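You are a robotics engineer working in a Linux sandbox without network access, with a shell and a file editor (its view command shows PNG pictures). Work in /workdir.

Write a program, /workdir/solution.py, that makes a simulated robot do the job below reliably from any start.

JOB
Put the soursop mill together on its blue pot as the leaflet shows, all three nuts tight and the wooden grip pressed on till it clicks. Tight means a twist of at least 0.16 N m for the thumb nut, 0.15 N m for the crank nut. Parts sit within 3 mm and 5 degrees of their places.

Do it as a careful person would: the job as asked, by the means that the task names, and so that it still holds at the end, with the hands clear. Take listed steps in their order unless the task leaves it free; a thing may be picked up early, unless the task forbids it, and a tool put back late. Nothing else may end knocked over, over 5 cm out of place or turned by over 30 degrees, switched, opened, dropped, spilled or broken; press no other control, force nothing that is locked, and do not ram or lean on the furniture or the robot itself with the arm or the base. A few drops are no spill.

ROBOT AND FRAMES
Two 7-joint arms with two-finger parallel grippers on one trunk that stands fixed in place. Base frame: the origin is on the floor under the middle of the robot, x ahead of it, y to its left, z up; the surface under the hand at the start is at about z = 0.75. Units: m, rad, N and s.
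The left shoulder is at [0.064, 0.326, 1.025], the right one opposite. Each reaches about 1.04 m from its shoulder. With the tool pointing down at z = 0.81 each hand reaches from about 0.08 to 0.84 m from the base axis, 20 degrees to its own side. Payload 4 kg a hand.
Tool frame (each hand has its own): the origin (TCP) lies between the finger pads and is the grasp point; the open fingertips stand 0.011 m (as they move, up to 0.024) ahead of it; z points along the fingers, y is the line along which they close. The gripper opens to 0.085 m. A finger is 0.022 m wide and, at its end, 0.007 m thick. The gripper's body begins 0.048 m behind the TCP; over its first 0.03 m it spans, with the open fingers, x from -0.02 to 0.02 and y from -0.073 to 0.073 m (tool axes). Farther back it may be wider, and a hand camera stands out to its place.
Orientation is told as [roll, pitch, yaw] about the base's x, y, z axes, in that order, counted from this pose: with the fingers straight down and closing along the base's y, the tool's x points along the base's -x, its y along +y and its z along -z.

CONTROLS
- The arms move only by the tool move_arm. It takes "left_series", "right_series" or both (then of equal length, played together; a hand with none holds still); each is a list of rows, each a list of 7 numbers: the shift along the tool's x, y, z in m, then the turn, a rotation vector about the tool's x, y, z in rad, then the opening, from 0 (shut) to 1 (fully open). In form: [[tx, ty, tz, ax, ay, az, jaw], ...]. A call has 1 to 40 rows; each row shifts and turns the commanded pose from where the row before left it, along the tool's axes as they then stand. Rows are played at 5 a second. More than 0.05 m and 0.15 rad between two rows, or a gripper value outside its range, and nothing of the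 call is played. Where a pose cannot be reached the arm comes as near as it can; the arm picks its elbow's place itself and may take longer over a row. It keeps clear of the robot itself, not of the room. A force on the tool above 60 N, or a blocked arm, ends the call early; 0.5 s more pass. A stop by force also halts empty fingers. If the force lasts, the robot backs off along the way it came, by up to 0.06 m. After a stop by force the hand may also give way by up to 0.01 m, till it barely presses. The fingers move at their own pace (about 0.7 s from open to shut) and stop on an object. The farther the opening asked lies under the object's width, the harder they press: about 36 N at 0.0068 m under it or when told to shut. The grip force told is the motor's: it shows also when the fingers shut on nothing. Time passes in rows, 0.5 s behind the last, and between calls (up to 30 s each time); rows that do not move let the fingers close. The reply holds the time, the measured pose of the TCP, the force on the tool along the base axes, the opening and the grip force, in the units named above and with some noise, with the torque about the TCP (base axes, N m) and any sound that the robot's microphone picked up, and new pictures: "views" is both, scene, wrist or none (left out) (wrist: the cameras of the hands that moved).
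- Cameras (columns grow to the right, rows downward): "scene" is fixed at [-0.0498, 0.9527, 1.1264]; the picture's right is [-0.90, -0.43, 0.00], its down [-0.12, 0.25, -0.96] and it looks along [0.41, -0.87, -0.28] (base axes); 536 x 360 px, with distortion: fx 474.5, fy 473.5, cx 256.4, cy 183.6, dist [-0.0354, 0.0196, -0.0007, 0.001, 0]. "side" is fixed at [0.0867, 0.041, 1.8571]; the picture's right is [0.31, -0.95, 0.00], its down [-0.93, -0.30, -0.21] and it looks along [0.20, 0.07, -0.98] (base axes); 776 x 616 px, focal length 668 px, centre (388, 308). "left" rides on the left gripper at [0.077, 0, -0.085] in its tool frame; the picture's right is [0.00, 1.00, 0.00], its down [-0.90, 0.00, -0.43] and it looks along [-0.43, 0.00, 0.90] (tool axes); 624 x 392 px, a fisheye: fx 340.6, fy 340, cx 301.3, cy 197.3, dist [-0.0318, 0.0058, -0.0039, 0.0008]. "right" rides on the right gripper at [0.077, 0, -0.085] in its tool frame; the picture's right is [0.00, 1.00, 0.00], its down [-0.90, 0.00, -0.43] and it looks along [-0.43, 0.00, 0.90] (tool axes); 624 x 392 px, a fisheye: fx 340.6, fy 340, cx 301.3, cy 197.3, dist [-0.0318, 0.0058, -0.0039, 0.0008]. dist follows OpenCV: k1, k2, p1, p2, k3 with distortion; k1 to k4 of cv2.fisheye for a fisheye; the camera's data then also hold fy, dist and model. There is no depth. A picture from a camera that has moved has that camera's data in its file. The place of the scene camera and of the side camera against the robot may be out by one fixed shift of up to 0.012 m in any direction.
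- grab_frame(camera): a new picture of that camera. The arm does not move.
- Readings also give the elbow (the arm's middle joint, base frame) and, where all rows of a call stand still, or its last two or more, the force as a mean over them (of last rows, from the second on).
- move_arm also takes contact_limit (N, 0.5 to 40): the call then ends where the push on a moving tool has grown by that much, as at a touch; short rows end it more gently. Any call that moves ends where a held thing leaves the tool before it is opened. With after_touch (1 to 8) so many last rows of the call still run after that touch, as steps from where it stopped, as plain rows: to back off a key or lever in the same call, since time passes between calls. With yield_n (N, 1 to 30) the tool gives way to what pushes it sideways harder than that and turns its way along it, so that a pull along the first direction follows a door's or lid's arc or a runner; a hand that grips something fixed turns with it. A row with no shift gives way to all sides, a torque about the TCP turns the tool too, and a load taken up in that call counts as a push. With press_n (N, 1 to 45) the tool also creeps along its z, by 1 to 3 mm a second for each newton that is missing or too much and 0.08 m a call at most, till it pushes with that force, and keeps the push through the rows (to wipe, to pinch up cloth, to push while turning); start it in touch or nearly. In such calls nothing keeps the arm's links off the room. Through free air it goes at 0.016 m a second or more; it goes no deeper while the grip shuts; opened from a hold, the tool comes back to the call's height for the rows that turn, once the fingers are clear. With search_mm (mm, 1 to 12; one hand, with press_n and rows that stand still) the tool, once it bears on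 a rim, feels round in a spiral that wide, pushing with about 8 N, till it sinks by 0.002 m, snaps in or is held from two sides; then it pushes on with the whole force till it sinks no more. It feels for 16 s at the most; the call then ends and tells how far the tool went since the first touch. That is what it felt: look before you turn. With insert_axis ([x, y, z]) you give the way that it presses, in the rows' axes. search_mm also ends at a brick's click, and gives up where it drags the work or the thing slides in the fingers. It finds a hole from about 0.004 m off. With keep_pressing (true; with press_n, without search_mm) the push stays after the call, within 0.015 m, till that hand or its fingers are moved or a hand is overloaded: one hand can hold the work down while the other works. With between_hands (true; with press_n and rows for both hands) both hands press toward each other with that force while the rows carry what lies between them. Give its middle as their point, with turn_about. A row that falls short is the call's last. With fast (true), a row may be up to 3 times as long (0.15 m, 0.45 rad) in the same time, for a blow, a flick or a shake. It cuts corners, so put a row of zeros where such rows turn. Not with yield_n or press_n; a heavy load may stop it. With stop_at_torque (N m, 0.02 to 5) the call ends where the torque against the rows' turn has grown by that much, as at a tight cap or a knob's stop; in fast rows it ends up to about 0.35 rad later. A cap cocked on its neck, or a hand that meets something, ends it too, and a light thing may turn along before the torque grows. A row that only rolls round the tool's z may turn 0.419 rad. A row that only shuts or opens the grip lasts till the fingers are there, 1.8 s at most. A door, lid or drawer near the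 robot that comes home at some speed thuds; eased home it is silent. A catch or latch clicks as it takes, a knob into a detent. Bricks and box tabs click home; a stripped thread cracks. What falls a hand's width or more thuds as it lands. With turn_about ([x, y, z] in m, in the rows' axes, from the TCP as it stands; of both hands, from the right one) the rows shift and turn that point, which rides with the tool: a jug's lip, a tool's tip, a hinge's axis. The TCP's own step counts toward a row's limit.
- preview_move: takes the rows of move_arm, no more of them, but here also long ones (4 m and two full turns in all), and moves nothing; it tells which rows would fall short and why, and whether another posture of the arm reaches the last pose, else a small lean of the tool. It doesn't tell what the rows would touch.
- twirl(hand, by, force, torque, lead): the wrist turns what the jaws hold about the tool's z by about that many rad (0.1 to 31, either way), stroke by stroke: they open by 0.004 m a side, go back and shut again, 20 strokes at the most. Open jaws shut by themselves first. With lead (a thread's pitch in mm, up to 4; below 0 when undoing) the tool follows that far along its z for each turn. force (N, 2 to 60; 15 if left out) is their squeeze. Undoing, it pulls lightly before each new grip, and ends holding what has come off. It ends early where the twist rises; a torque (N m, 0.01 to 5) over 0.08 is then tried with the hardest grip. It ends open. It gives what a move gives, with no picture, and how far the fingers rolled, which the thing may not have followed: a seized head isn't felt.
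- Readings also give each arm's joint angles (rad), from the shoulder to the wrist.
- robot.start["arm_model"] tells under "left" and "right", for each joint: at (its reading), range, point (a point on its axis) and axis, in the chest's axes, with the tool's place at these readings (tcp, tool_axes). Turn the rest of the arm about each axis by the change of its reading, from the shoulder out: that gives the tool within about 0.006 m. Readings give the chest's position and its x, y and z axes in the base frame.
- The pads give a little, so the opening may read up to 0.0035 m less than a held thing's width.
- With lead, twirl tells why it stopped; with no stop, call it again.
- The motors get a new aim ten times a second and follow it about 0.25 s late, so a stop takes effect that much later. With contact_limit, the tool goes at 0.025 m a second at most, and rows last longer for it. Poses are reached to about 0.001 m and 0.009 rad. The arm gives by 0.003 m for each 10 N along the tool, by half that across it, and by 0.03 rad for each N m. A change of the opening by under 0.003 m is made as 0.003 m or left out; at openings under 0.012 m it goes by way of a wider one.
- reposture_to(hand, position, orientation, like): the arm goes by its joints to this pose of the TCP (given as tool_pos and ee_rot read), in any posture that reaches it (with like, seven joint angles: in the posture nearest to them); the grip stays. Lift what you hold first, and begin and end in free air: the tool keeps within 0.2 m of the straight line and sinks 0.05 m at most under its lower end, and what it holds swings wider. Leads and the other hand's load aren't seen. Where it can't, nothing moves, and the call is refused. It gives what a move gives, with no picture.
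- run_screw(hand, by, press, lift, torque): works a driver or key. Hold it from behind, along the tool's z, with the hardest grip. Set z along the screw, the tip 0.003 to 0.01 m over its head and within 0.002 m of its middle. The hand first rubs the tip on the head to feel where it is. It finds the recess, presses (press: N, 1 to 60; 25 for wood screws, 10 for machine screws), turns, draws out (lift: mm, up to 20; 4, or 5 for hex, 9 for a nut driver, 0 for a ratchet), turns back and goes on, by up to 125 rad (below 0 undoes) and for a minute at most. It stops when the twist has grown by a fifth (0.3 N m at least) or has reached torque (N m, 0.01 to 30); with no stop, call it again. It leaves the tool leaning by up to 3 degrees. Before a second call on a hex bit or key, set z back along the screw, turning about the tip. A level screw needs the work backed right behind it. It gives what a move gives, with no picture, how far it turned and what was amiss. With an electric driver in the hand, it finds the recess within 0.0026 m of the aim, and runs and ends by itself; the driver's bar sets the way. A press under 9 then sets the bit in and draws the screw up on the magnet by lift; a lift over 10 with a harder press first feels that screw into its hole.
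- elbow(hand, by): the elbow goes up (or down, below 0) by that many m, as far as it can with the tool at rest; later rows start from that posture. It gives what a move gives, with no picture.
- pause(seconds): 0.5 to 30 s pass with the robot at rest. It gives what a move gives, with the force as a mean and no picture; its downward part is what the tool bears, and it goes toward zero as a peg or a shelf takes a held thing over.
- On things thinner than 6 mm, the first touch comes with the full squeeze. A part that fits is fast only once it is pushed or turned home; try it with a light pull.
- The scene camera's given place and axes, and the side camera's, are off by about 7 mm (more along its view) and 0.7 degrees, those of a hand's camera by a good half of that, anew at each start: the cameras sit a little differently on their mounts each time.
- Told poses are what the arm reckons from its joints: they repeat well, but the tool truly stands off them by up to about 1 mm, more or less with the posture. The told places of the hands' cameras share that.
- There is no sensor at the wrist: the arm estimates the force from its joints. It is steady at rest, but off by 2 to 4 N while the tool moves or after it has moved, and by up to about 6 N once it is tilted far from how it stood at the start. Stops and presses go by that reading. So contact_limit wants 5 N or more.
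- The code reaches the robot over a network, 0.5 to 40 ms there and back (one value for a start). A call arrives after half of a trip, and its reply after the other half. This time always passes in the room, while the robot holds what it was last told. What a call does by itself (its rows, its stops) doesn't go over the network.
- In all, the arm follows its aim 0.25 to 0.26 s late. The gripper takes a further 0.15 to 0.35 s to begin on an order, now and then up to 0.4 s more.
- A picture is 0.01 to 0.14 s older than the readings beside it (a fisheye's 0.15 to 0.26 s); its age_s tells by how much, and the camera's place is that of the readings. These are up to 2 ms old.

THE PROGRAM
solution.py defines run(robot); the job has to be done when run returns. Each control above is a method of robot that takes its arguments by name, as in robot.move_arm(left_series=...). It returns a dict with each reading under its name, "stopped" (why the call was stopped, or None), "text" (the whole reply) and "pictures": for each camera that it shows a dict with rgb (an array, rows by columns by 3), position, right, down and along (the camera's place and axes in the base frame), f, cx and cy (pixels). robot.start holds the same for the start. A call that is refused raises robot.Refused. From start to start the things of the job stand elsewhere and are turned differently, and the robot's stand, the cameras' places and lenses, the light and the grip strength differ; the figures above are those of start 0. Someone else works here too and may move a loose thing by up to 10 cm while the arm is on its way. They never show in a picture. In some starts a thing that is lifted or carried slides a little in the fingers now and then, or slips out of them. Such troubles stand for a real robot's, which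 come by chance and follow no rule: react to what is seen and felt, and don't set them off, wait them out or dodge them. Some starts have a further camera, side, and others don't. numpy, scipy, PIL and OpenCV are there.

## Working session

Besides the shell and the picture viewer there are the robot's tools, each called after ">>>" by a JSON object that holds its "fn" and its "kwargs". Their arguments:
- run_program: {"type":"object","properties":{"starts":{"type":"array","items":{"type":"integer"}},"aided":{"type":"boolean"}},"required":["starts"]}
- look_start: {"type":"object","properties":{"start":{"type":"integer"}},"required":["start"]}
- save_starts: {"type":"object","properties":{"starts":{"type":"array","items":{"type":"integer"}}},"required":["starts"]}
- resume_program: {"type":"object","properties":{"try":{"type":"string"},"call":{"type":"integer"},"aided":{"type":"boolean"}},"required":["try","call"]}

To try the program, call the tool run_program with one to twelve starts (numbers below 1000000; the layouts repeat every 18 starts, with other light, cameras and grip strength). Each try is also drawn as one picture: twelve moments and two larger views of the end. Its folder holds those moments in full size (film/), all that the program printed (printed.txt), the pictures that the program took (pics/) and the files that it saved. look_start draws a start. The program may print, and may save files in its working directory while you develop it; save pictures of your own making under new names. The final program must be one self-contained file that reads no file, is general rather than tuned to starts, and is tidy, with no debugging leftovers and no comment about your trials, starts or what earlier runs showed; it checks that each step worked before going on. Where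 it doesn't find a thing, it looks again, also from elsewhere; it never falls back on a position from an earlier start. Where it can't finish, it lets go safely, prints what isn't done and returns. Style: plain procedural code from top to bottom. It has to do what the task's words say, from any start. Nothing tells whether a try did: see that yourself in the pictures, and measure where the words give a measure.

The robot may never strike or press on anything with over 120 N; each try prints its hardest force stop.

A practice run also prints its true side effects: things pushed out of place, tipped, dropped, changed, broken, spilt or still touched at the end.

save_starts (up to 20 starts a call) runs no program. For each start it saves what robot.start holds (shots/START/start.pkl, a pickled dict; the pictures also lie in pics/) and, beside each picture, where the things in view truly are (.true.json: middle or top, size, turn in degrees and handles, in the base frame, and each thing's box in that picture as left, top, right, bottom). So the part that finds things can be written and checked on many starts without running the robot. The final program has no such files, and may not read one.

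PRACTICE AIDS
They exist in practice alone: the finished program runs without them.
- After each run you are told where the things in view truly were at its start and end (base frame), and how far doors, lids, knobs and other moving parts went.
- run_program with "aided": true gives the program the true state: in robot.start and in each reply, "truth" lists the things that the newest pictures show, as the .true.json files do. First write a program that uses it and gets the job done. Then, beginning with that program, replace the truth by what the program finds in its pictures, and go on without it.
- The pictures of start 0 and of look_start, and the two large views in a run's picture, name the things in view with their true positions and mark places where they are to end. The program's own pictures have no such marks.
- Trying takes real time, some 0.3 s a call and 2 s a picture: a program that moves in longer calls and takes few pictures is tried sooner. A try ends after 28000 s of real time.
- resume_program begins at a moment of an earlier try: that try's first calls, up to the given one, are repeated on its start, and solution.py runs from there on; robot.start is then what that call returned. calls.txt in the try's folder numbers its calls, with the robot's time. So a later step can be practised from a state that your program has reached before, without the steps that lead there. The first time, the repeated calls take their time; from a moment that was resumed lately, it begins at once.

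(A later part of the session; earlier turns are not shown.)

>>> {"fn": "run_program", "kwargs": {"starts": [103,104,105,106,107,108,109,110,111,112,113,114]}}

```text
start 103: the program ran to its end; ended at 2161 s after 929 calls; force stops 0; side effects: none; picture: runs/043_start103/film.png
truly, at the start (base frame, m): enamel catch pot middle [0.405, 0.134, 0.785], turned -16.0 degrees; mill hopper middle [0.531, 0.505, 0.799], turned 175.0 degrees; sieve disc middle [0.353, 0.37, 0.768], turned -87.0 degrees; red paddle rotor middle [0.489, -0.228, 0.809], turned 5.0 degrees; coil spring middle [0.465, -0.356, 0.761], turned 50.0 degrees; brass bush middle [0.532, -0.101, 0.763], turned -175.0 degrees; bridge bar middle [0.321, -0.191, 0.771], turned -87.0 degrees; crank arm middle [0.572, -0.046, 0.773], turned 63.0 degrees; thumb nut middle [0.299, 0.456, 0.766], turned 77.0 degrees; thumb nut middle [0.376, 0.529, 0.766], turned -162.0 degrees; crank nut middle [0.557, -0.148, 0.767], turned -178.0 degrees; wooden crank grip middle [0.371, -0.177, 0.771], turned -66.0 degrees; soursop mill parts board middle [0.446, 0.434, 0.754], turned -87.0 degrees; soursop mill parts board middle [0.431, -0.185, 0.764], turned -87.0 degrees; soursop mill leaflet middle [0.72, 0.091, 0.883], turned -90.0 degrees
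truly, at the end (base frame, m): enamel catch pot middle [0.406, 0.134, 0.785], turned -16.0 degrees; mill hopper middle [0.405, 0.135, 0.841], turned -107.0 degrees; sieve disc middle [0.406, 0.135, 0.814], turned -77.0 degrees; red paddle rotor middle [0.407, 0.136, 0.861], turned 76.0 degrees; coil spring middle [0.407, 0.136, 0.845], turned 50.0 degrees; brass bush middle [0.407, 0.136, 0.861], turned -176.0 degrees; bridge bar middle [0.406, 0.136, 0.869], turned 73.0 degrees; crank arm middle [0.415, 0.164, 0.904], turned 73.0 degrees; thumb nut middle [0.431, 0.222, 0.88], turned 64.0 degrees; thumb nut middle [0.38, 0.049, 0.88], turned 175.0 degrees; crank nut middle [0.407, 0.138, 0.911], turned 151.0 degrees; wooden crank grip middle [0.423, 0.192, 0.921], turned -136.0 degrees; soursop mill parts board middle [0.446, 0.434, 0.754], turned -87.0 degrees; soursop mill parts board middle [0.431, -0.185, 0.764], turned -87.0 degrees
The mill is together.

start 104: the program ran to its end; ended at 2182 s after 947 calls; force stops 0; side effects: none; picture: runs/043_start104/film.png
truly, at the start (base frame, m): enamel catch pot middle [0.496, 0.053, 0.785], turned -63.0 degrees; mill hopper middle [0.551, 0.284, 0.799], turned 165.0 degrees; sieve disc middle [0.335, 0.28, 0.768], turned 154.0 degrees; red paddle rotor middle [0.528, -0.403, 0.809], turned 127.0 degrees; coil spring middle [0.344, -0.347, 0.769], turned -169.0 degrees; brass bush middle [0.428, -0.347, 0.763], turned -79.0 degrees; bridge bar middle [0.382, -0.293, 0.771], turned -85.0 degrees; crank arm middle [0.622, -0.254, 0.773], turned -172.0 degrees; thumb nut middle [0.4, 0.471, 0.766], turned -63.0 degrees; thumb nut middle [0.314, 0.442, 0.761], turned -116.0 degrees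; crank nut middle [0.577, -0.156, 0.767], turned 167.0 degrees; wooden crank grip middle [0.628, -0.335, 0.771], turned 153.0 degrees; soursop mill parts board middle [0.492, -0.284, 0.764], turned -85.0 degrees; soursop mill parts board middle [0.478, 0.357, 0.754], turned -90.0 degrees; soursop mill leaflet middle [0.801, 0.012, 0.883], turned -94.0 degrees
truly, at the end (base frame, m): enamel catch pot middle [0.573, 0.028, 0.785], turned -63.0 degrees; mill hopper middle [0.573, 0.027, 0.841], turned 73.0 degrees; sieve disc middle [0.574, 0.027, 0.814], turned 157.0 degrees; red paddle rotor middle [0.575, 0.028, 0.861], turned 72.0 degrees; coil spring middle [0.575, 0.027, 0.845], turned -170.0 degrees; brass bush middle [0.575, 0.028, 0.861], turned -86.0 degrees; bridge bar middle [0.574, 0.028, 0.869], turned 73.0 degrees; crank arm middle [0.584, 0.056, 0.904], turned 72.0 degrees; thumb nut middle [0.6, 0.113, 0.88], turned -72.0 degrees; thumb nut middle [0.546, -0.059, 0.88], turned 172.0 degrees; crank nut middle [0.576, 0.03, 0.911], turned 133.0 degrees; wooden crank grip middle [0.593, 0.083, 0.921], turned -159.0 degrees; soursop mill parts board middle [0.492, -0.284, 0.764], turned -85.0 degrees; soursop mill parts board middle [0.478, 0.357, 0.754], turned -90.0 degrees
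The mill is together.

start 105: the program ran to its end; ended at 2289 s after 1003 calls; force stops 1, the hardest at 60 N; side effects: none; picture: runs/043_start105/film.png
truly, at the start (base frame, m): enamel catch pot middle [0.567, -0.018, 0.785], turned -180.0 degrees; mill hopper middle [0.516, 0.365, 0.799], turned -103.0 degrees; sieve disc middle [0.373, 0.101, 0.767], turned 110.0 degrees; red paddle rotor middle [0.634, -0.455, 0.8], turned 82.0 degrees; coil spring middle [0.459, -0.246, 0.758], turned -180.0 degrees; brass bush middle [0.607, -0.262, 0.76], turned 142.0 degrees; bridge bar middle [0.342, -0.397, 0.771], turned -89.0 degrees; crank arm middle [0.598, -0.296, 0.773], turned 29.0 degrees; thumb nut middle [0.375, 0.368, 0.766], turned -144.0 degrees; thumb nut middle [0.356, 0.318, 0.766], turned 79.0 degrees; crank nut middle [0.478, -0.389, 0.767], turned 98.0 degrees; wooden crank grip middle [0.426, -0.475, 0.771], turned -61.0 degrees; soursop mill parts board middle [0.452, -0.396, 0.764], turned -89.0 degrees; soursop mill leaflet middle [0.793, -0.039, 0.883], turned -90.0 degrees; soursop mill parts board middle [0.509, 0.251, 0.754], turned -86.0 degrees
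truly, at the end (base frame, m): enamel catch pot middle [0.563, -0.018, 0.785], turned 179.0 degrees; mill hopper middle [0.563, -0.016, 0.841], turned 63.0 degrees; sieve disc middle [0.564, -0.017, 0.814], turned 94.0 degrees; red paddle rotor middle [0.565, -0.016, 0.861], turned 65.0 degrees; coil spring middle [0.565, -0.016, 0.845], turned 122.0 degrees; brass bush middle [0.565, -0.016, 0.861], turned -177.0 degrees; bridge bar middle [0.565, -0.016, 0.869], turned 63.0 degrees; crank arm middle [0.578, 0.01, 0.904], turned 63.0 degrees; thumb nut middle [0.604, 0.064, 0.88], turned -175.0 degrees; thumb nut middle [0.523, -0.097, 0.88], turned 73.0 degrees; crank nut middle [0.566, -0.015, 0.911], turned 67.0 degrees; wooden crank grip middle [0.592, 0.035, 0.921], turned -74.0 degrees; soursop mill parts board middle [0.452, -0.396, 0.764], turned -89.0 degrees
Trouble: the right hand fell short of [ 0.36 -0.36  1.15].
The mill is together.

start 106: the program ran to its end; ended at 2220 s after 984 calls; force stops 0; side effects: none; picture: runs/043_start106/film.png
truly, at the start (base frame, m): enamel catch pot middle [0.588, 0.017, 0.785], turned -125.0 degrees; mill hopper middle [0.654, 0.338, 0.799], turned -36.0 degrees; sieve disc middle [0.43, 0.227, 0.768], turned -90.0 degrees; red paddle rotor middle [0.672, -0.454, 0.809], turned -62.0 degrees; coil spring middle [0.466, -0.292, 0.769], turned -62.0 degrees; brass bush middle [0.401, -0.168, 0.755], turned -118.0 degrees; bridge bar middle [0.419, -0.328, 0.771], turned -91.0 degrees; crank arm middle [0.343, -0.398, 0.76], turned -90.0 degrees; thumb nut middle [0.418, 0.431, 0.761], turned 33.0 degrees; thumb nut middle [0.402, 0.322, 0.766], turned 57.0 degrees; crank nut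 middle [0.527, -0.242, 0.767], turned -110.0 degrees; wooden crank grip middle [0.633, -0.246, 0.771], turned 100.0 degrees; soursop mill parts board middle [0.529, -0.33, 0.764], turned -91.0 degrees; soursop mill parts board middle [0.525, 0.287, 0.754], turned -90.0 degrees
truly, at the end (base frame, m): enamel catch pot middle [0.589, 0.017, 0.785], turned -126.0 degrees; mill hopper middle [0.588, 0.016, 0.841], turned -109.0 degrees; sieve disc middle [0.589, 0.015, 0.814], turned -92.0 degrees; red paddle rotor middle [0.589, 0.016, 0.861], turned -110.0 degrees; coil spring middle [0.589, 0.016, 0.845], turned -105.0 degrees; brass bush middle [0.589, 0.016, 0.861], turned 177.0 degrees; bridge bar middle [0.589, 0.016, 0.869], turned -109.0 degrees; crank arm middle [0.599, 0.043, 0.905], turned 69.0 degrees; thumb nut middle [0.618, 0.101, 0.88], turned -121.0 degrees; thumb nut middle [0.558, -0.069, 0.88], turned 35.0 degrees; crank nut middle [0.59, 0.017, 0.911], turned -141.0 degrees; wooden crank grip middle [0.609, 0.069, 0.922], turned 173.0 degrees; soursop mill parts board middle [0.529, -0.33, 0.764], turned -91.0 degrees
The mill is together.

start 107: the program ran to its end; ended at 2143 s after 1052 calls; force stops 0; side effects: none; picture: runs/043_start107/film.png
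truly, at the start (base frame, m): enamel catch pot middle [0.638, 0.036, 0.785], turned 10.0 degrees; mill hopper middle [0.665, 0.459, 0.799], turned -27.0 degrees; sieve disc middle [0.443, 0.245, 0.768], turned 130.0 degrees; red paddle rotor middle [0.72, -0.296, 0.809], turned -174.0 degrees; coil spring middle [0.586, -0.294, 0.769], turned 4.0 degrees; brass bush middle [0.647, -0.241, 0.763], turned -169.0 degrees; bridge bar middle [0.48, -0.303, 0.771], turned -81.0 degrees; crank arm middle [0.591, -0.203, 0.776], turned 31.0 degrees; thumb nut middle [0.496, 0.47, 0.766], turned 45.0 degrees; thumb nut middle [0.504, 0.419, 0.766], turned 69.0 degrees; crank nut middle [0.711, -0.179, 0.767], turned -19.0 degrees; wooden crank grip middle [0.61, -0.353, 0.771], turned -171.0 degrees; soursop mill parts board middle [0.589, -0.286, 0.764], turned -81.0 degrees; soursop mill parts board middle [0.584, 0.352, 0.754], turned -86.0 degrees; soursop mill leaflet middle [0.872, 0.106, 0.883], turned -88.0 degrees
truly, at the end (base frame, m): enamel catch pot middle [0.639, 0.035, 0.785], turned 10.0 degrees; mill hopper middle [0.639, 0.036, 0.841], turned -105.0 degrees; sieve disc middle [0.64, 0.036, 0.814], turned 129.0 degrees; red paddle rotor middle [0.64, 0.037, 0.861], turned -105.0 degrees; coil spring middle [0.64, 0.036, 0.845], turned -70.0 degrees; brass bush middle [0.64, 0.036, 0.861], turned 118.0 degrees; bridge bar middle [0.64, 0.036, 0.869], turned 75.0 degrees; crank arm middle [0.648, 0.066, 0.902], turned 75.0 degrees; thumb nut middle [0.662, 0.123, 0.88], turned 29.0 degrees; thumb nut middle [0.617, -0.051, 0.88], turned -2.0 degrees; crank nut middle [0.64, 0.038, 0.917], turned -14.0 degrees; wooden crank grip middle [0.601, -0.381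, 0.779], turned -172.0 degrees
Trouble: the right hand cannot reach over the mill.
Trouble: the right hand cannot reach over the mill.
Trouble: the right hand cannot reach over the mill.
Trouble: the right hand cannot reach over the mill.
Trouble: the right hand cannot reach over the mill.
Trouble: the right hand cannot reach over the mill.
Trouble: the right hand cannot reach over the mill.
Not done: crank nut, grip.

start 108: the program ran to its end; ended at 2100 s after 898 calls; force stops 0; side effects: none; picture: runs/043_start108/film.png
truly, at the start (base frame, m): enamel catch pot middle [0.478, 0.113, 0.785], turned 172.0 degrees; mill hopper middle [0.494, 0.443, 0.799], turned -99.0 degrees; sieve disc middle [0.292, 0.277, 0.768], turned 52.0 degrees; red paddle rotor middle [0.551, -0.276, 0.808], turned -111.0 degrees; coil spring middle [0.558, -0.181, 0.769], turned 8.0 degrees; brass bush middle [0.425, -0.328, 0.763], turned -13.0 degrees; bridge bar middle [0.306, -0.209, 0.771], turned -90.0 degrees; crank arm middle [0.422, -0.274, 0.773], turned 82.0 degrees; thumb nut middle [0.463, 0.287, 0.766], turned -164.0 degrees; thumb nut middle [0.358, 0.509, 0.766], turned 67.0 degrees; crank nut middle [0.318, -0.064, 0.762], turned -164.0 degrees; wooden crank grip middle [0.524, -0.142, 0.771], turned -150.0 degrees; soursop mill parts board middle [0.416, -0.21, 0.764], turned -90.0 degrees; soursop mill parts board middle [0.428, 0.374, 0.754], turned -96.0 degrees; soursop mill leaflet middle [0.742, 0.043, 0.883], turned -84.0 degrees
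truly, at the end (base frame, m): enamel catch pot middle [0.479, 0.114, 0.785], turned 172.0 degrees; mill hopper middle [0.479, 0.115, 0.841], turned -105.0 degrees; sieve disc middle [0.479, 0.114, 0.814], turned 51.0 degrees; red paddle rotor middle [0.48, 0.115, 0.861], turned -102.0 degrees; coil spring middle [0.48, 0.114, 0.845], turned 16.0 degrees; brass bush middle [0.48, 0.115, 0.861], turned 56.0 degrees; bridge bar middle [0.48, 0.115, 0.869], turned -105.0 degrees; crank arm middle [0.487, 0.144, 0.904], turned 75.0 degrees; thumb nut middle [0.502, 0.202, 0.88], turned -179.0 degrees; thumb nut middle [0.456, 0.028, 0.88], turned 47.0 degrees; crank nut middle [0.48, 0.117, 0.911], turned 88.0 degrees; wooden crank grip middle [0.495, 0.172, 0.921], turned -47.0 degrees; soursop mill parts board middle [0.428, 0.374, 0.754], turned -96.0 degrees; soursop mill parts board middle [0.416, -0.21, 0.764], turned -90.0 degrees
The mill is together.

start 109: the program ran to its end; ended at 2329 s after 1054 calls; force stops 0; side effects: none; picture: runs/043_start109/film.png
truly, at the start (base frame, m): enamel catch pot middle [0.512, 0.049, 0.785], turned 8.0 degrees; mill hopper middle [0.547, 0.44, 0.799], turned -109.0 degrees; sieve disc middle [0.365, 0.286, 0.768], turned -91.0 degrees; red paddle rotor middle [0.606, -0.364, 0.802], turned -133.0 degrees; coil spring middle [0.546, -0.188, 0.769], turned 45.0 degrees; brass bush middle [0.262, -0.316, 0.761], turned 104.0 degrees; bridge bar middle [0.307, -0.275, 0.771], turned -85.0 degrees; crank arm middle [0.308, -0.109, 0.76], turned -5.0 degrees; thumb nut middle [0.48, 0.258, 0.766], turned -156.0 degrees; thumb nut middle [0.299, 0.385, 0.761], turned 153.0 degrees; crank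 nut middle [0.403, -0.122, 0.764], turned 154.0 degrees; wooden crank grip middle [0.529, -0.136, 0.771], turned -119.0 degrees; soursop mill parts board middle [0.416, -0.265, 0.764], turned -85.0 degrees; soursop mill parts board middle [0.462, 0.344, 0.754], turned -91.0 degrees; soursop mill leaflet middle [0.745, 0.083, 0.883], turned -92.0 degrees
truly, at the end (base frame, m): enamel catch pot middle [0.513, 0.048, 0.785], turned 8.0 degrees; mill hopper middle [0.514, 0.049, 0.841], turned 69.0 degrees; sieve disc middle [0.514, 0.049, 0.814], turned -97.0 degrees; red paddle rotor middle [0.515, 0.05, 0.861], turned -109.0 degrees; coil spring middle [0.515, 0.049, 0.845], turned 48.0 degrees; brass bush middle [0.516, 0.05, 0.861], turned 5.0 degrees; bridge bar middle [0.515, 0.05, 0.869], turned 69.0 degrees; crank arm middle [0.526, 0.077, 0.904], turned 69.0 degrees; thumb nut middle [0.547, 0.133, 0.88], turned -152.0 degrees; thumb nut middle [0.481, -0.035, 0.88], turned 138.0 degrees; crank nut middle [0.516, 0.052, 0.911], turned 160.0 degrees; wooden crank grip middle [0.537, 0.104, 0.921], turned -165.0 degrees; soursop mill parts board middle [0.416, -0.265, 0.764], turned -85.0 degrees; soursop mill parts board middle [0.462, 0.344, 0.754], turned -91.0 degrees
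The mill is together.

start 110: the program ran to its end; ended at 2166 s after 950 calls; force stops 0; side effects: none; picture: runs/043_start110/film.png
truly, at the start (base frame, m): enamel catch pot middle [0.589, 0.036, 0.785], turned 135.0 degrees; mill hopper middle [0.587, 0.354, 0.799], turned -89.0 degrees; sieve disc middle [0.418, 0.242, 0.768], turned 107.0 degrees; red paddle rotor middle [0.68, -0.358, 0.804], turned 107.0 degrees; coil spring middle [0.678, -0.229, 0.769], turned 125.0 degrees; brass bush middle [0.557, -0.218, 0.763], turned -63.0 degrees; bridge bar middle [0.415, -0.262, 0.771], turned -90.0 degrees; crank arm middle [0.597, -0.207, 0.773], turned -121.0 degrees; thumb nut middle [0.382, 0.436, 0.766], turned 30.0 degrees; thumb nut middle [0.449, 0.471, 0.766], turned -119.0 degrees; crank nut middle [0.665, -0.142, 0.767], turned -121.0 degrees; wooden crank grip middle [0.578, -0.442, 0.763], turned 146.0 degrees; soursop mill parts board middle [0.525, -0.262, 0.764], turned -90.0 degrees; soursop mill parts board middle [0.527, 0.353, 0.754], turned -89.0 degrees
truly, at the end (base frame, m): enamel catch pot middle [0.59, 0.036, 0.785], turned 134.0 degrees; mill hopper middle [0.59, 0.034, 0.841], turned 72.0 degrees; sieve disc middle [0.591, 0.034, 0.814], turned 106.0 degrees; red paddle rotor middle [0.591, 0.035, 0.861], turned 72.0 degrees; coil spring middle [0.59, 0.033, 0.845], turned 115.0 degrees; brass bush middle [0.591, 0.035, 0.861], turned -66.0 degrees; bridge bar middle [0.591, 0.035, 0.869], turned 72.0 degrees; crank arm middle [0.601, 0.063, 0.904], turned 71.0 degrees; thumb nut middle [0.618, 0.12, 0.88], turned 30.0 degrees; thumb nut middle [0.563, -0.051, 0.88], turned -140.0 degrees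; crank nut middle [0.592, 0.037, 0.911], turned -149.0 degrees; wooden crank grip middle [0.61, 0.09, 0.921], turned -94.0 degrees; soursop mill parts board middle [0.525, -0.262, 0.764], turned -90.0 degrees
Trouble: the second thumb nut is no longer where it was.
The mill is together.

start 111: the program ran to its end; ended at 2738 s after 1377 calls; force stops 0; side effects: none; picture: runs/043_start111/film.png
truly, at the start (base frame, m): enamel catch pot middle [0.501, 0.085, 0.785], turned -171.0 degrees; mill hopper middle [0.542, 0.379, 0.799], turned -93.0 degrees; sieve disc middle [0.345, 0.332, 0.768], turned -159.0 degrees; red paddle rotor middle [0.617, -0.138, 0.809], turned 171.0 degrees; coil spring middle [0.435, -0.295, 0.769], turned 66.0 degrees; brass bush middle [0.393, -0.119, 0.755], turned -50.0 degrees; bridge bar middle [0.376, -0.291, 0.771], turned -84.0 degrees; crank arm middle [0.641, -0.334, 0.773], turned -119.0 degrees; thumb nut middle [0.427, 0.468, 0.766], turned 4.0 degrees; thumb nut middle [0.375, 0.481, 0.766], turned 59.0 degrees; crank nut middle [0.313, -0.253, 0.762], turned -96.0 degrees; wooden crank grip middle [0.415, -0.255, 0.771], turned 115.0 degrees; soursop mill parts board middle [0.482, 0.381, 0.754], turned -93.0 degrees; soursop mill parts board middle [0.486, -0.281, 0.764], turned -84.0 degrees; soursop mill leaflet middle [0.797, 0.12, 0.883], turned -86.0 degrees
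truly, at the end (base frame, m): enamel catch pot middle [0.502, 0.085, 0.785], turned -171.0 degrees; mill hopper middle [0.502, 0.086, 0.841], turned -106.0 degrees; sieve disc middle [0.502, 0.085, 0.814], turned -160.0 degrees; red paddle rotor middle [0.503, 0.087, 0.861], turned 77.0 degrees; coil spring middle [0.503, 0.085, 0.845], turned 83.0 degrees; brass bush middle [0.504, 0.087, 0.861], turned -48.0 degrees; bridge bar middle [0.503, 0.086, 0.869], turned -106.0 degrees; crank arm middle [0.511, 0.115, 0.904], turned 74.0 degrees; thumb nut middle [0.477, -0.001, 0.88], turned -4.0 degrees; thumb nut middle [0.526, 0.173, 0.88], turned 70.0 degrees; crank nut middle [0.504, 0.089, 0.911], turned -135.0 degrees; wooden crank grip middle [0.519, 0.143, 0.921], turned -48.0 degrees; soursop mill parts board middle [0.486, -0.281, 0.764], turned -84.0 degrees; soursop mill parts board middle [0.482, 0.381, 0.754], turned -93.0 degrees
Trouble: the grip slipped out of the fingers.
Trouble: the grip slipped out of the fingers.
Trouble: the first thumb nut slipped out of the fingers.
Trouble: the first thumb nut slipped out of the fingers.
Trouble: the crank nut was not found.
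The mill is together.

start 112: the program ran to its end; ended at 986 s after 536 calls; force stops 0; side effects: none; picture: runs/043_start112/film.png
truly, at the start (base frame, m): enamel catch pot middle [0.49, 0.031, 0.785], turned 93.0 degrees; mill hopper middle [0.506, 0.289, 0.799], turned 6.0 degrees; sieve disc middle [0.307, 0.255, 0.768], turned -22.0 degrees; red paddle rotor middle [0.481, -0.295, 0.809], turned 12.0 degrees; coil spring middle [0.578, -0.252, 0.769], turned -89.0 degrees; brass bush middle [0.309, -0.404, 0.76], turned -16.0 degrees; bridge bar middle [0.314, -0.263, 0.771], turned -88.0 degrees; crank arm middle [0.56, -0.123, 0.773], turned -77.0 degrees; thumb nut middle [0.394, 0.482, 0.761], turned -18.0 degrees; thumb nut middle [0.31, 0.42, 0.766], turned 168.0 degrees; crank nut middle [0.449, -0.131, 0.767], turned 39.0 degrees; wooden crank grip middle [0.27, -0.159, 0.771], turned 86.0 degrees; soursop mill parts board middle [0.424, 0.339, 0.754], turned -90.0 degrees; soursop mill leaflet middle [0.744, 0.065, 0.883], turned -88.0 degrees; soursop mill parts board middle [0.424, -0.259, 0.764], turned -88.0 degrees
truly, at the end (base frame, m): enamel catch pot middle [0.49, 0.031, 0.785], turned 93.0 degrees; mill hopper middle [0.506, 0.289, 0.799], turned 6.0 degrees; sieve disc middle [0.307, 0.255, 0.768], turned -22.0 degrees; red paddle rotor middle [0.479, -0.282, 0.808], turned 12.0 degrees; coil spring middle [0.578, -0.252, 0.769], turned -89.0 degrees; brass bush middle [0.309, -0.404, 0.76], turned -16.0 degrees; bridge bar middle [0.314, -0.263, 0.771], turned -88.0 degrees; crank arm middle [0.56, -0.123, 0.773], turned -77.0 degrees; thumb nut middle [0.394, 0.482, 0.761], turned -18.0 degrees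; thumb nut middle [0.31, 0.42, 0.766], turned 168.0 degrees; crank nut middle [0.449, -0.131, 0.767], turned 39.0 degrees; wooden crank grip middle [0.506, -0.43, 0.771], turned -25.0 degrees; soursop mill parts board middle [0.424, -0.259, 0.764], turned -88.0 degrees; soursop mill parts board middle [0.424, 0.339, 0.754], turned -90.0 degrees
Trouble: the hopper was not found.
Trouble: the hopper was not found.
Trouble: the hopper was not found.
Trouble: the hopper was not found.
Trouble: the hopper was not found.
Trouble: the hopper was not found.
Trouble: the hopper was not found.
Trouble: the hopper was not found.
Not done: hopper, sieve, rotor, spring, bush, bar, first thumb nut, second thumb nut, crank, crank nut, grip.

start 113: the program ran to its end; ended at 2437 s after 1036 calls; force stops 0; side effects: none; picture: runs/043_start113/film.png
truly, at the start (base frame, m): enamel catch pot middle [0.539, 0.137, 0.785], turned -27.0 degrees; mill hopper middle [0.563, 0.524, 0.799], turned 80.0 degrees; sieve disc middle [0.348, 0.403, 0.768], turned 23.0 degrees; red paddle rotor middle [0.61, -0.328, 0.801], turned 159.0 degrees; coil spring middle [0.594, -0.162, 0.769], turned -53.0 degrees; brass bush middle [0.552, -0.205, 0.763], turned -79.0 degrees; bridge bar middle [0.357, -0.17, 0.771], turned -88.0 degrees; crank arm middle [0.427, -0.104, 0.776], turned -8.0 degrees; thumb nut middle [0.425, 0.573, 0.766], turned 2.0 degrees; thumb nut middle [0.556, 0.346, 0.766], turned -111.0 degrees; crank nut middle [0.538, -0.019, 0.762], turned -177.0 degrees; wooden crank grip middle [0.546, -0.102, 0.771], turned -73.0 degrees; soursop mill parts board middle [0.467, -0.166, 0.764], turned -88.0 degrees; soursop mill leaflet middle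 [0.787, 0.113, 0.883], turned -90.0 degrees; soursop mill parts board middle [0.489, 0.472, 0.754], turned -92.0 degrees
truly, at the end (base frame, m): enamel catch pot middle [0.539, 0.138, 0.785], turned -28.0 degrees; mill hopper middle [0.538, 0.137, 0.841], turned 81.0 degrees; sieve disc middle [0.54, 0.137, 0.814], turned 13.0 degrees; red paddle rotor middle [0.54, 0.138, 0.861], turned -99.0 degrees; coil spring middle [0.54, 0.138, 0.845], turned -106.0 degrees; brass bush middle [0.54, 0.139, 0.861], turned -38.0 degrees; bridge bar middle [0.539, 0.138, 0.869], turned 81.0 degrees; crank arm middle [0.545, 0.167, 0.904], turned 80.0 degrees; thumb nut middle [0.524, 0.048, 0.88], turned -12.0 degrees; thumb nut middle [0.553, 0.226, 0.88], turned -120.0 degrees; crank nut middle [0.54, 0.14, 0.911], turned -158.0 degrees; wooden crank grip middle [0.55, 0.195, 0.921], turned -104.0 degrees; soursop mill parts board middle [0.489, 0.472, 0.754], turned -92.0 degrees
Trouble: the spring is no longer where it was.
The mill is together.

start 114: the program ran to its end; ended at 2090 s after 895 calls; force stops 0; side effects: none; picture: runs/043_start114/film.png
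truly, at the start (base frame, m): enamel catch pot middle [0.529, 0.101, 0.785], turned -33.0 degrees; mill hopper middle [0.531, 0.421, 0.799], turned 77.0 degrees; sieve disc middle [0.36, 0.342, 0.768], turned -88.0 degrees; red paddle rotor middle [0.627, -0.307, 0.809], turned 85.0 degrees; coil spring middle [0.649, -0.227, 0.758], turned 91.0 degrees; brass bush middle [0.63, -0.069, 0.755], turned 4.0 degrees; bridge bar middle [0.363, -0.24, 0.771], turned -87.0 degrees; crank arm middle [0.466, -0.357, 0.773], turned 0.0 degrees; thumb nut middle [0.366, 0.532, 0.766], turned -167.0 degrees; thumb nut middle [0.342, 0.48, 0.766], turned 71.0 degrees; crank nut middle [0.422, -0.07, 0.759], turned -83.0 degrees; wooden crank grip middle [0.579, -0.15, 0.771], turned 37.0 degrees; soursop mill parts board middle [0.473, -0.235, 0.764], turned -87.0 degrees; soursop mill parts board middle [0.453, 0.406, 0.754], turned -88.0 degrees; soursop mill leaflet middle [0.793, 0.135, 0.883], turned -87.0 degrees
truly, at the end (base frame, m): enamel catch pot middle [0.529, 0.101, 0.785], turned -33.0 degrees; mill hopper middle [0.528, 0.101, 0.841], turned 75.0 degrees; sieve disc middle [0.529, 0.101, 0.814], turned -81.0 degrees; red paddle rotor middle [0.529, 0.102, 0.861], turned 76.0 degrees; coil spring middle [0.529, 0.102, 0.845], turned -145.0 degrees; brass bush middle [0.529, 0.103, 0.861], turned -30.0 degrees; bridge bar middle [0.529, 0.102, 0.869], turned 75.0 degrees; crank arm middle [0.537, 0.13, 0.904], turned 74.0 degrees; thumb nut middle [0.552, 0.188, 0.88], turned 177.0 degrees; thumb nut middle [0.504, 0.014, 0.88], turned 69.0 degrees; crank nut middle [0.529, 0.104, 0.911], turned -166.0 degrees; wooden crank grip middle [0.544, 0.157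, 0.922], turned -61.0 degrees; soursop mill parts board middle [0.453, 0.406, 0.754], turned -88.0 degrees; soursop mill parts board middle [0.473, -0.235, 0.764], turned -87.0 degrees
The mill is together.
```

```bash
cd /workdir && nproc && for s in 103 104 105 106 107 108 109 110 111 112 113 114; do d=runs/043_start$s; echo $s $(ls $d | tr '\n' ' ') first: $(ls -l --time-style=+%H:%M $d/pics | sed -n 2p | awk '{print $6}') last: $(ls -lt --time-style=+%H:%M $d/pics | sed -n 2p | awk '{print $6}') film: $(ls -l --time-style=+%H:%M $d/film.png | awk '{print $6}') n=$(ls $d/pics/*.png | wc -l); done
```

```text
2
103 calls.txt film film.png pics printed.txt solution.py first: 00:00 last: 00:00 film: 00:00 n=184
104 calls.txt film film.png pics printed.txt solution.py first: 00:00 last: 00:00 film: 00:00 n=189
105 calls.txt film film.png pics printed.txt solution.py first: 00:00 last: 00:00 film: 00:00 n=189
106 calls.txt film film.png pics printed.txt solution.py first: 00:00 last: 00:00 film: 00:00 n=186
107 calls.txt film film.png pics printed.txt solution.py first: 00:00 last: 00:00 film: 00:00 n=181
108 calls.txt film film.png pics printed.txt solution.py first: 00:00 last: 00:00 film: 00:00 n=174
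109 calls.txt film film.png pics printed.txt solution.py first: 00:00 last: 00:00 film: 00:00 n=195
110 calls.txt film film.png pics printed.txt solution.py first: 00:00 last: 00:00 film: 00:00 n=191
111 calls.txt film film.png pics printed.txt solution.py first: 00:00 last: 00:00 film: 00:00 n=302
112 calls.txt film film.png pics printed.txt solution.py first: 00:00 last: 00:00 film: 00:00 n=154
113 calls.txt film film.png pics printed.txt solution.py first: 00:00 last: 00:00 film: 00:00 n=200
114 calls.txt film film.png pics printed.txt solution.py first: 00:00 last: 00:00 film: 00:00 n=174
```

```bash
cd /workdir && cat src/h_find.py
```

```text
# ---------------------------------------------------------------- how a part lies

WAYS = {  # degrees: the tilts at which a part rests on a flat top, others at which it may be found, and its spins
    "left board": ([0], [], range(-32, 33, 4)), "right board": ([0], [], range(-32, 33, 4)),
    "leaflet": ([0], [], range(-24, 25, 2)), "hopper": ([0], [8, 16], range(0, 180, 6)),
    "sieve": ([0], [10, 20], [0]), "rotor": ([0], [15, 30, 45, 105], range(0, 180, 15)),
    "spring": ([0, 90], [], [0]), "bush": ([0, 90], [15, 30, 45, 65], [0]), "bar": ([0], [6, 25], range(0, 180, 5)),
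    "first thumb nut": ([0, 180], [25, 45, 65, 90, 135], [0]), "second thumb nut": ([0, 180], [25, 45, 65, 90, 135], [0]),
    "crank": ([0, 90], [18, 36, 165], range(0, 360, 12)), "crank nut": ([0], [25, 45, 65, 90, 140, 170], [0, 30]),
    "grip": ([0, 85], [68, 102], [0]),
}


def lying_poses(name, lean):
    """Poses in which the part may lie on the plane z = 0 at this tilt, with its middle over the origin."""
    part, poses = PARTS[name], []
    for way in np.linspace(0, 2 * np.pi, max(1, round(24 * np.sin(lean))), endpoint=False):
        for spin in np.radians(WAYS[name][2]):
            T = pose(turn=heading(way) * lean) @ pose(turn=UP * spin)
            height = apply(T, part.cloud)[:, 2]
            if name != "crank" or np.ptp(height) < 0.045:
                poses.append(shifted(T, -apply(T, part.middle) * [1, 1, 0] - UP * min(0, height.min())))
    return poses


def edge_field(view, blur):
    """The view's edge directions, spread over the pixels near them."""
    field = cv2.GaussianBlur(view.edges * view.usable[..., None], (0, 0), blur)
    return field / (np.hypot(field[..., :1], field[..., 1:]) + np.float32(0.5 / blur + 0.1))


def doubled(normals):
    """Directions in a picture with their angles doubled, as its edges are told."""
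    x, y = normals.T
    return np.c_[x ** 2 - y ** 2, 2 * x * y]


def best_shifted(part, poses, views, step, reach, heights, keep):
    """The few of the poses that suit the views best, each shifted to where it suits them best."""
    side = np.arange(-round(reach / step), round(reach / step) + 1) * step
    shifts = np.stack(np.meshgrid(side, side, heights), -1).reshape(-1, 3)
    middle = apply(poses[0], part.middle)
    fields = [edge_field(view, max(0.8, 0.8 * step * view.focal[0] / np.linalg.norm(middle - view.pose[:3, 3])))
              for view in views]
    moves = [project(view, middle + shifts) - project(view, middle) for view in views]
    found = []
    for T in poses:
        scores = []
        for view, field, move in zip(views, fields, moves):
            index, weights = contour(part, T, view, 48)
            pixels, n = pixels_and_normals(view, apply(T, part.points[index]), part.tangents[index] @ T[:3, :3].T)
            wanted = doubled(n) * (weights / (weights.sum() + 0.1))[:, None]
            scores.append(sample(field, pixels + move[:, None]).reshape(len(move), -1) @ wanted.ravel())
        scores = np.sqrt(np.maximum(scores, 0) + 0.05).sum(0)
        found.append((scores.max(), shifted(T, shifts[scores.argmax()])))
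    return [T for _, T in sorted(found, key=lambda x: -x[0])[:keep]]


def misfit(name, T):
    """How far the part at T would float over all that could bear it, or be sunk in the table or a board."""
    points = apply(T, PARTS[name].cloud)
    height = (points[:, 2] - floor_under(points, -0.003)).min()
    if height < 0.003:
        return -height
    return min(height, cKDTree(points).query(obstacles(name), distance_upper_bound=0.02)[0].min())


def along_coils(T, view):
    """How well the edges that the view shows on the spring run round its axis (-1 to 1)."""
    points = apply(T, PARTS["spring"].cloud)
    pixels, n = pixels_and_normals(view, points, unit(np.cross(T[:3, 2], points - T[:3, 3])))
    return (sample(edge_field(view, 1.0), pixels) * doubled(n)).sum(1).mean()


def merit(name, T, views):
    """How well the pose suits every one of the views, and what the part lies on."""
    scores = [match(name, T, [view]) for view in views]
    coils = min(along_coils(T, view) for view in views) - 0.15 if name == "spring" else 0
    return (match(name, T, views) + np.mean(np.sqrt(scores)) ** 2) / 2 + coils - 15 * max(0, misfit(name, T) - 0.003)


def scan(name, views, point, reach):
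    """(merit, pose) of the part's likeliest pose with its middle near the point, at or a little over a level."""
    part, (resting, leaning, _) = PARTS["coils" if name == "spring" else name], WAYS[name]
    levels = TABLE + np.array([0.05, 0.056, 0.1155, 0.1215]) if over_pot(point) else np.array([TABLE, BOARD, RAILS])
    heights = np.arange(0, 0.075, 0.008) if over_pot(point) else np.arange(0, 0.013, 0.004)
    step = float(np.clip(part.radius / 12, 0.0015, 0.008))
    spread = max(1.5, 1.2 * step * max(view.focal[0] / np.linalg.norm(point - view.pose[:3, 3]) for view in views))

    def fitted(poses, tipping, bonus=0.0):
        slack = [0.01, 0.01, 0.0003 + tipping / 30, tipping, tipping, 0.3]
        poses = [fit(name, T, views, slack, np.geomspace(spread, 1, 7)) for T in poses]
        return max(((merit(name, T, views) + bonus, T) for T in poses), key=lambda x: x[0])

    found = []
    for lean in resting + leaning:
        poses = [shifted(T, [point[0], point[1], levels[0]]) for T in lying_poses(name, np.radians(lean))]
        if lean in leaning:
            found.append(fitted(best_shifted(part, poses, views, step, reach, heights, 3), 0.3))
        for level in levels if lean in resting else ():
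            found.append(fitted(best_shifted(part, poses, views, step, reach, [level - levels[0]], 2), 0.002, 0.05))
    best = max(found, key=lambda x: x[0])
    if leaning:
        middle, tips = apply(best[1], part.middle), np.radians(np.arange(-18, 19, 6))
        poses = [turned(best[1], best[1][:3, :3] @ [a, b, 0], middle) for a in tips for b in tips]
        found.append(fitted(best_shifted(part, poses, views, step / 2, 2.5 * step, step * np.arange(-2.5, 2.6, 0.5), 4), 0.3))
    return max(found, key=lambda x: x[0])


def recognise(name, views, point, reach):
    """As scan, but of less merit where the other kind of brass part suits the views better."""
    score, T = scan(name, views, point, reach)
    rival = {"bush": "first thumb nut", "first thumb nut": "bush", "second thumb nut": "bush"}.get(name)
    if rival and score > 0.3 and rival not in S.mounted and (name == "bush" or rival not in S.places):
        score -= 2 * max(0, scan(rival, views, apply(T, PARTS[name].middle), 0.005)[0] - score)
    if name == "hopper":
        T = fit(name, best_spin("ears", T, views, [(PARTS[name], T)], 90), views, [0.001, 0.001, 0.0003, 0.002, 0.002, 0.05])
    if name in ("spring", "bush") and T[:3, 2] @ (EASY - T[:3, 3]) < 0:
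        T = T @ pose(2 * PARTS[name].middle, (0, np.pi, 0))
    if len(WAYS[name][2]) == 1:
        T = spun(T, azimuth(T[2, :2]))
    return score, T


# ---------------------------------------------------------------- where the parts are

CELL = 0.002
GRID = np.stack(np.meshgrid(np.arange(0.2, 0.92, CELL), np.arange(-0.8, 0.7, CELL), indexing="ij"), -1)


def cells_at(z):
    return np.dstack([GRID, np.full(GRID.shape[:2], z)])


def ramp(value, low, high):
    return np.clip((value - low) / (high - low), 0, 1)


def tones(rgb):
    """Logarithms of red over green, of green over blue, and of brightness."""
    r, g, b = np.log(rgb + 8).transpose(2, 0, 1)
    return np.dstack([r - g, g - b, np.maximum(np.maximum(r, g), b)])


def likeness(view, look_of):
    """For each pixel, how much it has this look (0 to 1). Colours are judged against the table's wood."""
    tone = tones(view.smooth)
    pixels = project(view, cells_at(TABLE)[65:300:4, 150:690:4])
    table = sample(tone, pixels[in_sight(view, pixels)])
    warm = table[(table[:, 0] > 0.12) & (table[:, 0] < 0.45)]
    red, yellow, light = (tone - (np.median(warm, axis=0) if len(warm) > 20 else [0.24, 0.32, 5.0])).transpose(2, 0, 1)
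    grey = ramp(-red, 0.04, 0.14) * ramp(-yellow, 0.0, 0.12)
    slope = np.sqrt(sum(cv2.Sobel(tone, cv2.CV_32F, *order, scale=1 / 8) ** 2 for order in ((1, 0), (0, 1))) @ np.ones(3, np.float32))
    shade = cv2.medianBlur(np.uint8(np.clip(light * 80 + 150, 0, 255)), 31) / 80 - 150 / 80 - light
    alone = ramp(-cv2.blur(grey, (41, 41)), -0.55, -0.3)
    return {"busy": ramp(slope, 0.015, 0.06),
            "metal": ramp(slope, 0.015, 0.06) * cv2.dilate(grey, np.ones((3, 3))),
            "pale": grey * ramp(light, -0.3, -0.05) * ramp(red, -0.5, -0.35),
            "dark": grey * ramp(-light, 0.2, 0.6),
            "steel": grey * np.maximum(ramp(shade, 0.0, 0.3), alone) * ramp(cv2.blur(slope, (3, 3)), 0.02, 0.08),
            "navy": ramp(-yellow, 0.2, 0.4) * ramp(-light, 0.1, 0.5),
            "blue": ramp(-yellow, 0.45, 0.6) * ramp(-red, 0.35, 0.5),
            "red": ramp(red, 0.4, 0.7),
            "brown": ramp(red - 0.3 * yellow, 0.04, 0.12) * ramp(-red, -0.45, -0.3),
            "brass": ramp(yellow - 1.5 * red, 0.12, 0.35) * ramp(yellow, -0.15, 0.05)}[look_of]


def seen_from_above(views, images, z):
    """The mean of the images, redrawn on the level plane at height z, and how well each cell of it is seen."""
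    total, weight = 0, 0
    for view, image in zip(views, images):
        pixels, rays = project(view, cells_at(z)), cells_at(z) - view.pose[:3, 3]
        good = in_sight(view, pixels) * ramp(-unit(rays)[..., 2], 0.5, 0.85)
        total, weight = total + sample(image, pixels) * good, weight + good
    return (total / (weight + 1e-6)).astype(np.float32), np.minimum(weight * 3, 1).astype(np.float32)


def off_board_edges(z):
    cells = cells_at(z).reshape(-1, 3)
    return (floor_under(cells, -0.006) == floor_under(cells, 0.008)).reshape(GRID.shape[:2])


def find_table(views):
    """The cells of the table's top before and beside the leaflet. The wall stands at its right edge."""
    busy, seen = seen_from_above(views, [likeness(view, "busy") for view in views], TABLE)
    x, y = GRID[..., 0], GRID[..., 1]
    middle = S.places["right board"][:2, 3]
    edges = []
    for axis, span in enumerate((np.abs(y - middle[1] - 0.35) < 0.5, np.abs(x - middle[0] - 0.05) < 0.2)):
        weight = seen * span * off_board_edges(TABLE)
        line, share = GRID[..., axis].mean(1 - axis), (busy * weight).sum(1 - axis) / (weight.sum(1 - axis) + 10)
        edges.append(max(line[(share > 0.6) & (line < middle[axis] - 0.13)], default=middle[axis] - 0.2))
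    S.wall = edges[1] - 0.008
    behind, beside, _ = apply(inv(S.places["leaflet"]), cells_at(TABLE)).transpose(2, 0, 1)
    return ((x > edges[0] + 0.004) & (y > edges[1] + 0.004) & (y < edges[1] + 1.23)
            & (behind < np.where(np.abs(beside) < 0.22, -0.105, 0.09)))


def contrast(value, seen, outline):
    """For each cell, by how much the value is greater inside an outline laid on it than just around that."""
    means = []
    for kernel in (outline <= 0, (outline > 0) & (outline < 0.012)):
        total, weight = (cv2.filter2D(image, -1, kernel / kernel.sum(), borderType=0) for image in (value * seen, seen))
        means.append(total / (0.5 + 0.5 * weight))
    return cv2.GaussianBlur(means[0] - 0.7 * means[1], (0, 0), 1)


SIGNS = {  # a thing's look, the height at which that shows, and where: half sides of an oblong, radii from and to around it
    "pot": ("navy", 0.818, 0, 0, 0.073, 0.081), "leaflet": ("pale", TABLE, 0.012, 0.21, 0, 0),
    "left board": ("pale", BOARD, 0.154, 0.134, 0, 0), "right board": ("pale", BOARD, 0.154, 0.134, 0, 0),
    "hopper": ("metal", 0.8235, 0, 0, 0.075, 0.085), "sieve": ("metal", 0.761, 0, 0, 0, 0.046),
    "rotor": ("red", 0.768, 0, 0, 0, 0.045), "bar": ("blue", 0.772, 0.1, 0.012, 0, 0),
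    "grip": ("brown", 0.771, 0, 0, 0, 0.016), "crank nut": ("dark", 0.769, 0, 0, 0, 0.013),
    "bush": ("brass", 0.763, 0, 0, 0, 0.011), "first thumb nut": ("brass", 0.769, 0, 0, 0, 0.012),
    "second thumb nut": ("brass", 0.769, 0, 0, 0, 0.012), "spring": ("steel", 0.767, 0, 0, 0, 0.009),
    "crank": ("metal", 0.768, 0.028, 0, 0, 0.017),
}


def likely_spots(name, views, where):
    """(likelihood, pose on the table)s, the likeliest first, at which the views show something with the thing's look."""
    look_of, z, a, b, inner, outer = SIGNS[name]
    value, seen = seen_from_above(views, [likeness(view, look_of) for view in views], z)
    if look_of == "metal":
        seen *= off_board_edges(z)
    if look_of in ("metal", "steel"):
        big = obstacles(name, *(set(PARTS) - {"pot", "hopper", "rotor", "bar"}))
        seen *= (cKDTree(big[:, :2]).query(GRID, distance_upper_bound=0.008)[0] > 1) * ndimage.binary_erosion(where, iterations=4)
    size = np.hypot(a, b) + outer
    x, y = (np.indices([2 * round(size / CELL) + 15] * 2) - round(size / CELL) - 7) * CELL
    yaws = np.radians([spin for spin in WAYS[name][2] if spin < 180] if a else [0])
    away = [np.hypot(np.maximum(abs(x * c + y * s) - a, 0), np.maximum(abs(y * c - x * s) - b, 0)) for c, s, _ in map(heading, yaws)]
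    scores = np.array([contrast(value, seen, np.maximum(inner - d, d - outer)) for d in away]) * where
    score = scores.max(0)
    least = max(0.25 if name == "bar" else 0.02, 0.5 * score.max())
    peaks = (score == ndimage.maximum_filter(score, int(max(size, 0.02) / CELL) | 1)) & (score > least)
    return [(score[i, j] / score.max(), pose([*GRID[i, j], TABLE], UP * yaws[scores[:, i, j].argmax()]))
            for i, j in sorted(np.argwhere(peaks), key=lambda ij: -score[tuple(ij)])]


def best_views(views, point, count=3):
    """The views that show the point best."""
    def quality(view):
        ring = point + 0.02 * np.array([heading(a) for a in range(6)] + [np.zeros(3)])
        return in_sight(view, project(view, ring)).mean() / np.linalg.norm(point - view.pose[:3, 3]) ** 2

    return [view for view in sorted(views, key=quality, reverse=True)[:count] if quality(view) > 0]


def middle_of(name):
    return apply(S.places[name], PARTS[name].middle)


def take_stock(views, wanted=None, afresh=False):
    """Find each loose part, the wanted one first, that is not known or no longer where it was."""
    loose = sorted((name for name in SIGNS if name in SEATS and name not in S.mounted), key=lambda name: name != wanted)
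    for name in loose:
        if name in S.places and (afresh and PARTS[name].radius < 0.045
                                 or match(name, S.places[name], best_views(views, middle_of(name)), spread=2) < 0.3):
            del S.places[name]
    for name in (name for name in loose if name not in S.places):
        unexplained, best = painted_out(views), 0.0
        for likely, spot in likely_spots(name, unexplained, S.table)[:5]:
            point = apply(spot, UP * (SIGNS[name][1] - TABLE))
            own_side = (point[1] > S.places["pot"][1, 3]) == (SEATS[name][0] == "left")
            near, bonus = best_views(unexplained, point), 0.5 * likely * (name != "bush") + 0.35 * own_side
            if near and best < bonus + 0.55 and not any(n == name and np.hypot(*(point - p)[:2]) < 0.02 for n, p in S.wrong):
                score, T = recognise(name, near, point, 0.008 + 0.4 * min(PARTS[name].radius, 0.05))
                if score > 0.25 and score + bonus > best:
                    best, S.places[name] = score + bonus, T


def find_fittings(views):
    """Find the boards, the leaflet and the table's edges; returns whether they were seen."""
    x, y = (GRID - S.places["pot"][:2, 3]).transpose(2, 0, 1)
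    for name, where in zip((*BOARDS, "leaflet"), (y > 0.15, y < -0.15, (x > 0.09) & (np.abs(y) < 0.25))):
        spots = likely_spots(name, views, where & (x < 0.1 + 0.3 * (name == "leaflet")))
        if not spots:
            return False
        S.places[name] = spots[0][1] @ pose([0.085, 0, 0]) if name == "leaflet" else fit(
            name, spots[0][1], views, [0.01, 0.01, 1e-4, 1e-4, 1e-4, 0.1], (6, 5, 4, 3, 2, 1.5, 1))
    S.places["stands"] = S.places["right board"]
    S.table = find_table(painted_out(views))
    return all(match(name, S.places[name], best_views(views, middle_of(name))) > 0.2 for name in BOARDS)


def look_round():
    """Find the pot, set the cameras right by it, and find everything else."""
    for again in range(3):
        overviews = {hand: survey(hand, again) for hand in HANDS}
        views = overviews["left"] + overviews["right"]
        spots = likely_spots("pot", views, (np.abs(GRID - [0.53, 0.03]) < [0.25, 0.35]).all(2))
        if spots:
            S.places["pot"] = spots[0][1]
            if all(calibrate(hand, overviews[hand]) for hand in HANDS[::-1]) and find_fittings(views):
                take_stock(views)
                return True
    raise Trouble("the pot and the boards were not made out")


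def close_views(hand, name):
    """Views from close by in which a loose part is not hidden; if need be from its free side, or by the other hand."""
    point, distance = middle_of(name), 0.14 + 0.9 * PARTS[name].radius
    free_side = [(azimuth(S.places["pot"][:3, 3] - point) + turn, 0.7) for turn in (-0.7, 0.7)]
    cloud, views = apply(S.places[name], PARTS[name].cloud), []
    for looker, first in product((hand, other(hand)), (True, False)):
        if len(views) < 2:
            new = circle(looker, point, distance) if first else look_at(looker, point, free_side, distance)
            views += [view for view, bare in zip(new, painted_out(new, name)) if in_sight(bare, project(bare, cloud)).mean() > 0.4]
    return views


def locate(hand, name):
    """Measure from close by how a loose part and its neighbours lie; search the table and the mill if it is not there."""
    for again in range(4):
        if name in S.places:
            point, views = middle_of(name), close_views(hand, name)
            score, T = recognise(name, painted_out(views, name), point, 0.05 if over_pot(point) else 0.012) if views else (0, None)
            if score > 0.33:
                S.places[name] = T
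                for near in neighbours(name, 0.05):
                    if match(near, S.places[near], painted_out(views, near)) < 0.4:
                        score, T = recognise(near, painted_out(views, near), middle_of(near), 0.008)
                        S.places[near] = T if score > 0.4 else S.places[near]
                return
            del S.places[name]
            S.wrong.append((name, point))
        S.searches[name] += 1
        if S.searches[name] > 7:
            break
        take_stock(survey(other(hand), again) + survey(hand, again), name, again > 0)
        if PARTS[name].radius > 0.035 and (name not in S.places or again == 2):
            level = UP * (0.1155 if name in ("bar", "crank") else 0.055)
            S.places[name] = pose(apply(S.places["pot"], level) - PARTS[name].middle * [1, 1, 0])
    S.wrong.clear()
    raise Trouble(f"the {name} was not found")


def neighbours(name, within):
    """The loose parts that lie within this distance of a part, the nearest first."""
    own = cKDTree(apply(S.places[name], PARTS[name].cloud))
    distance = {near: own.query(apply(T, PARTS[near].cloud))[0].min() for near, T in S.places.items()
                if near in SEATS and near not in S.mounted and near != name}
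    return [near for near in sorted(distance, key=distance.get) if distance[near] < within]
```

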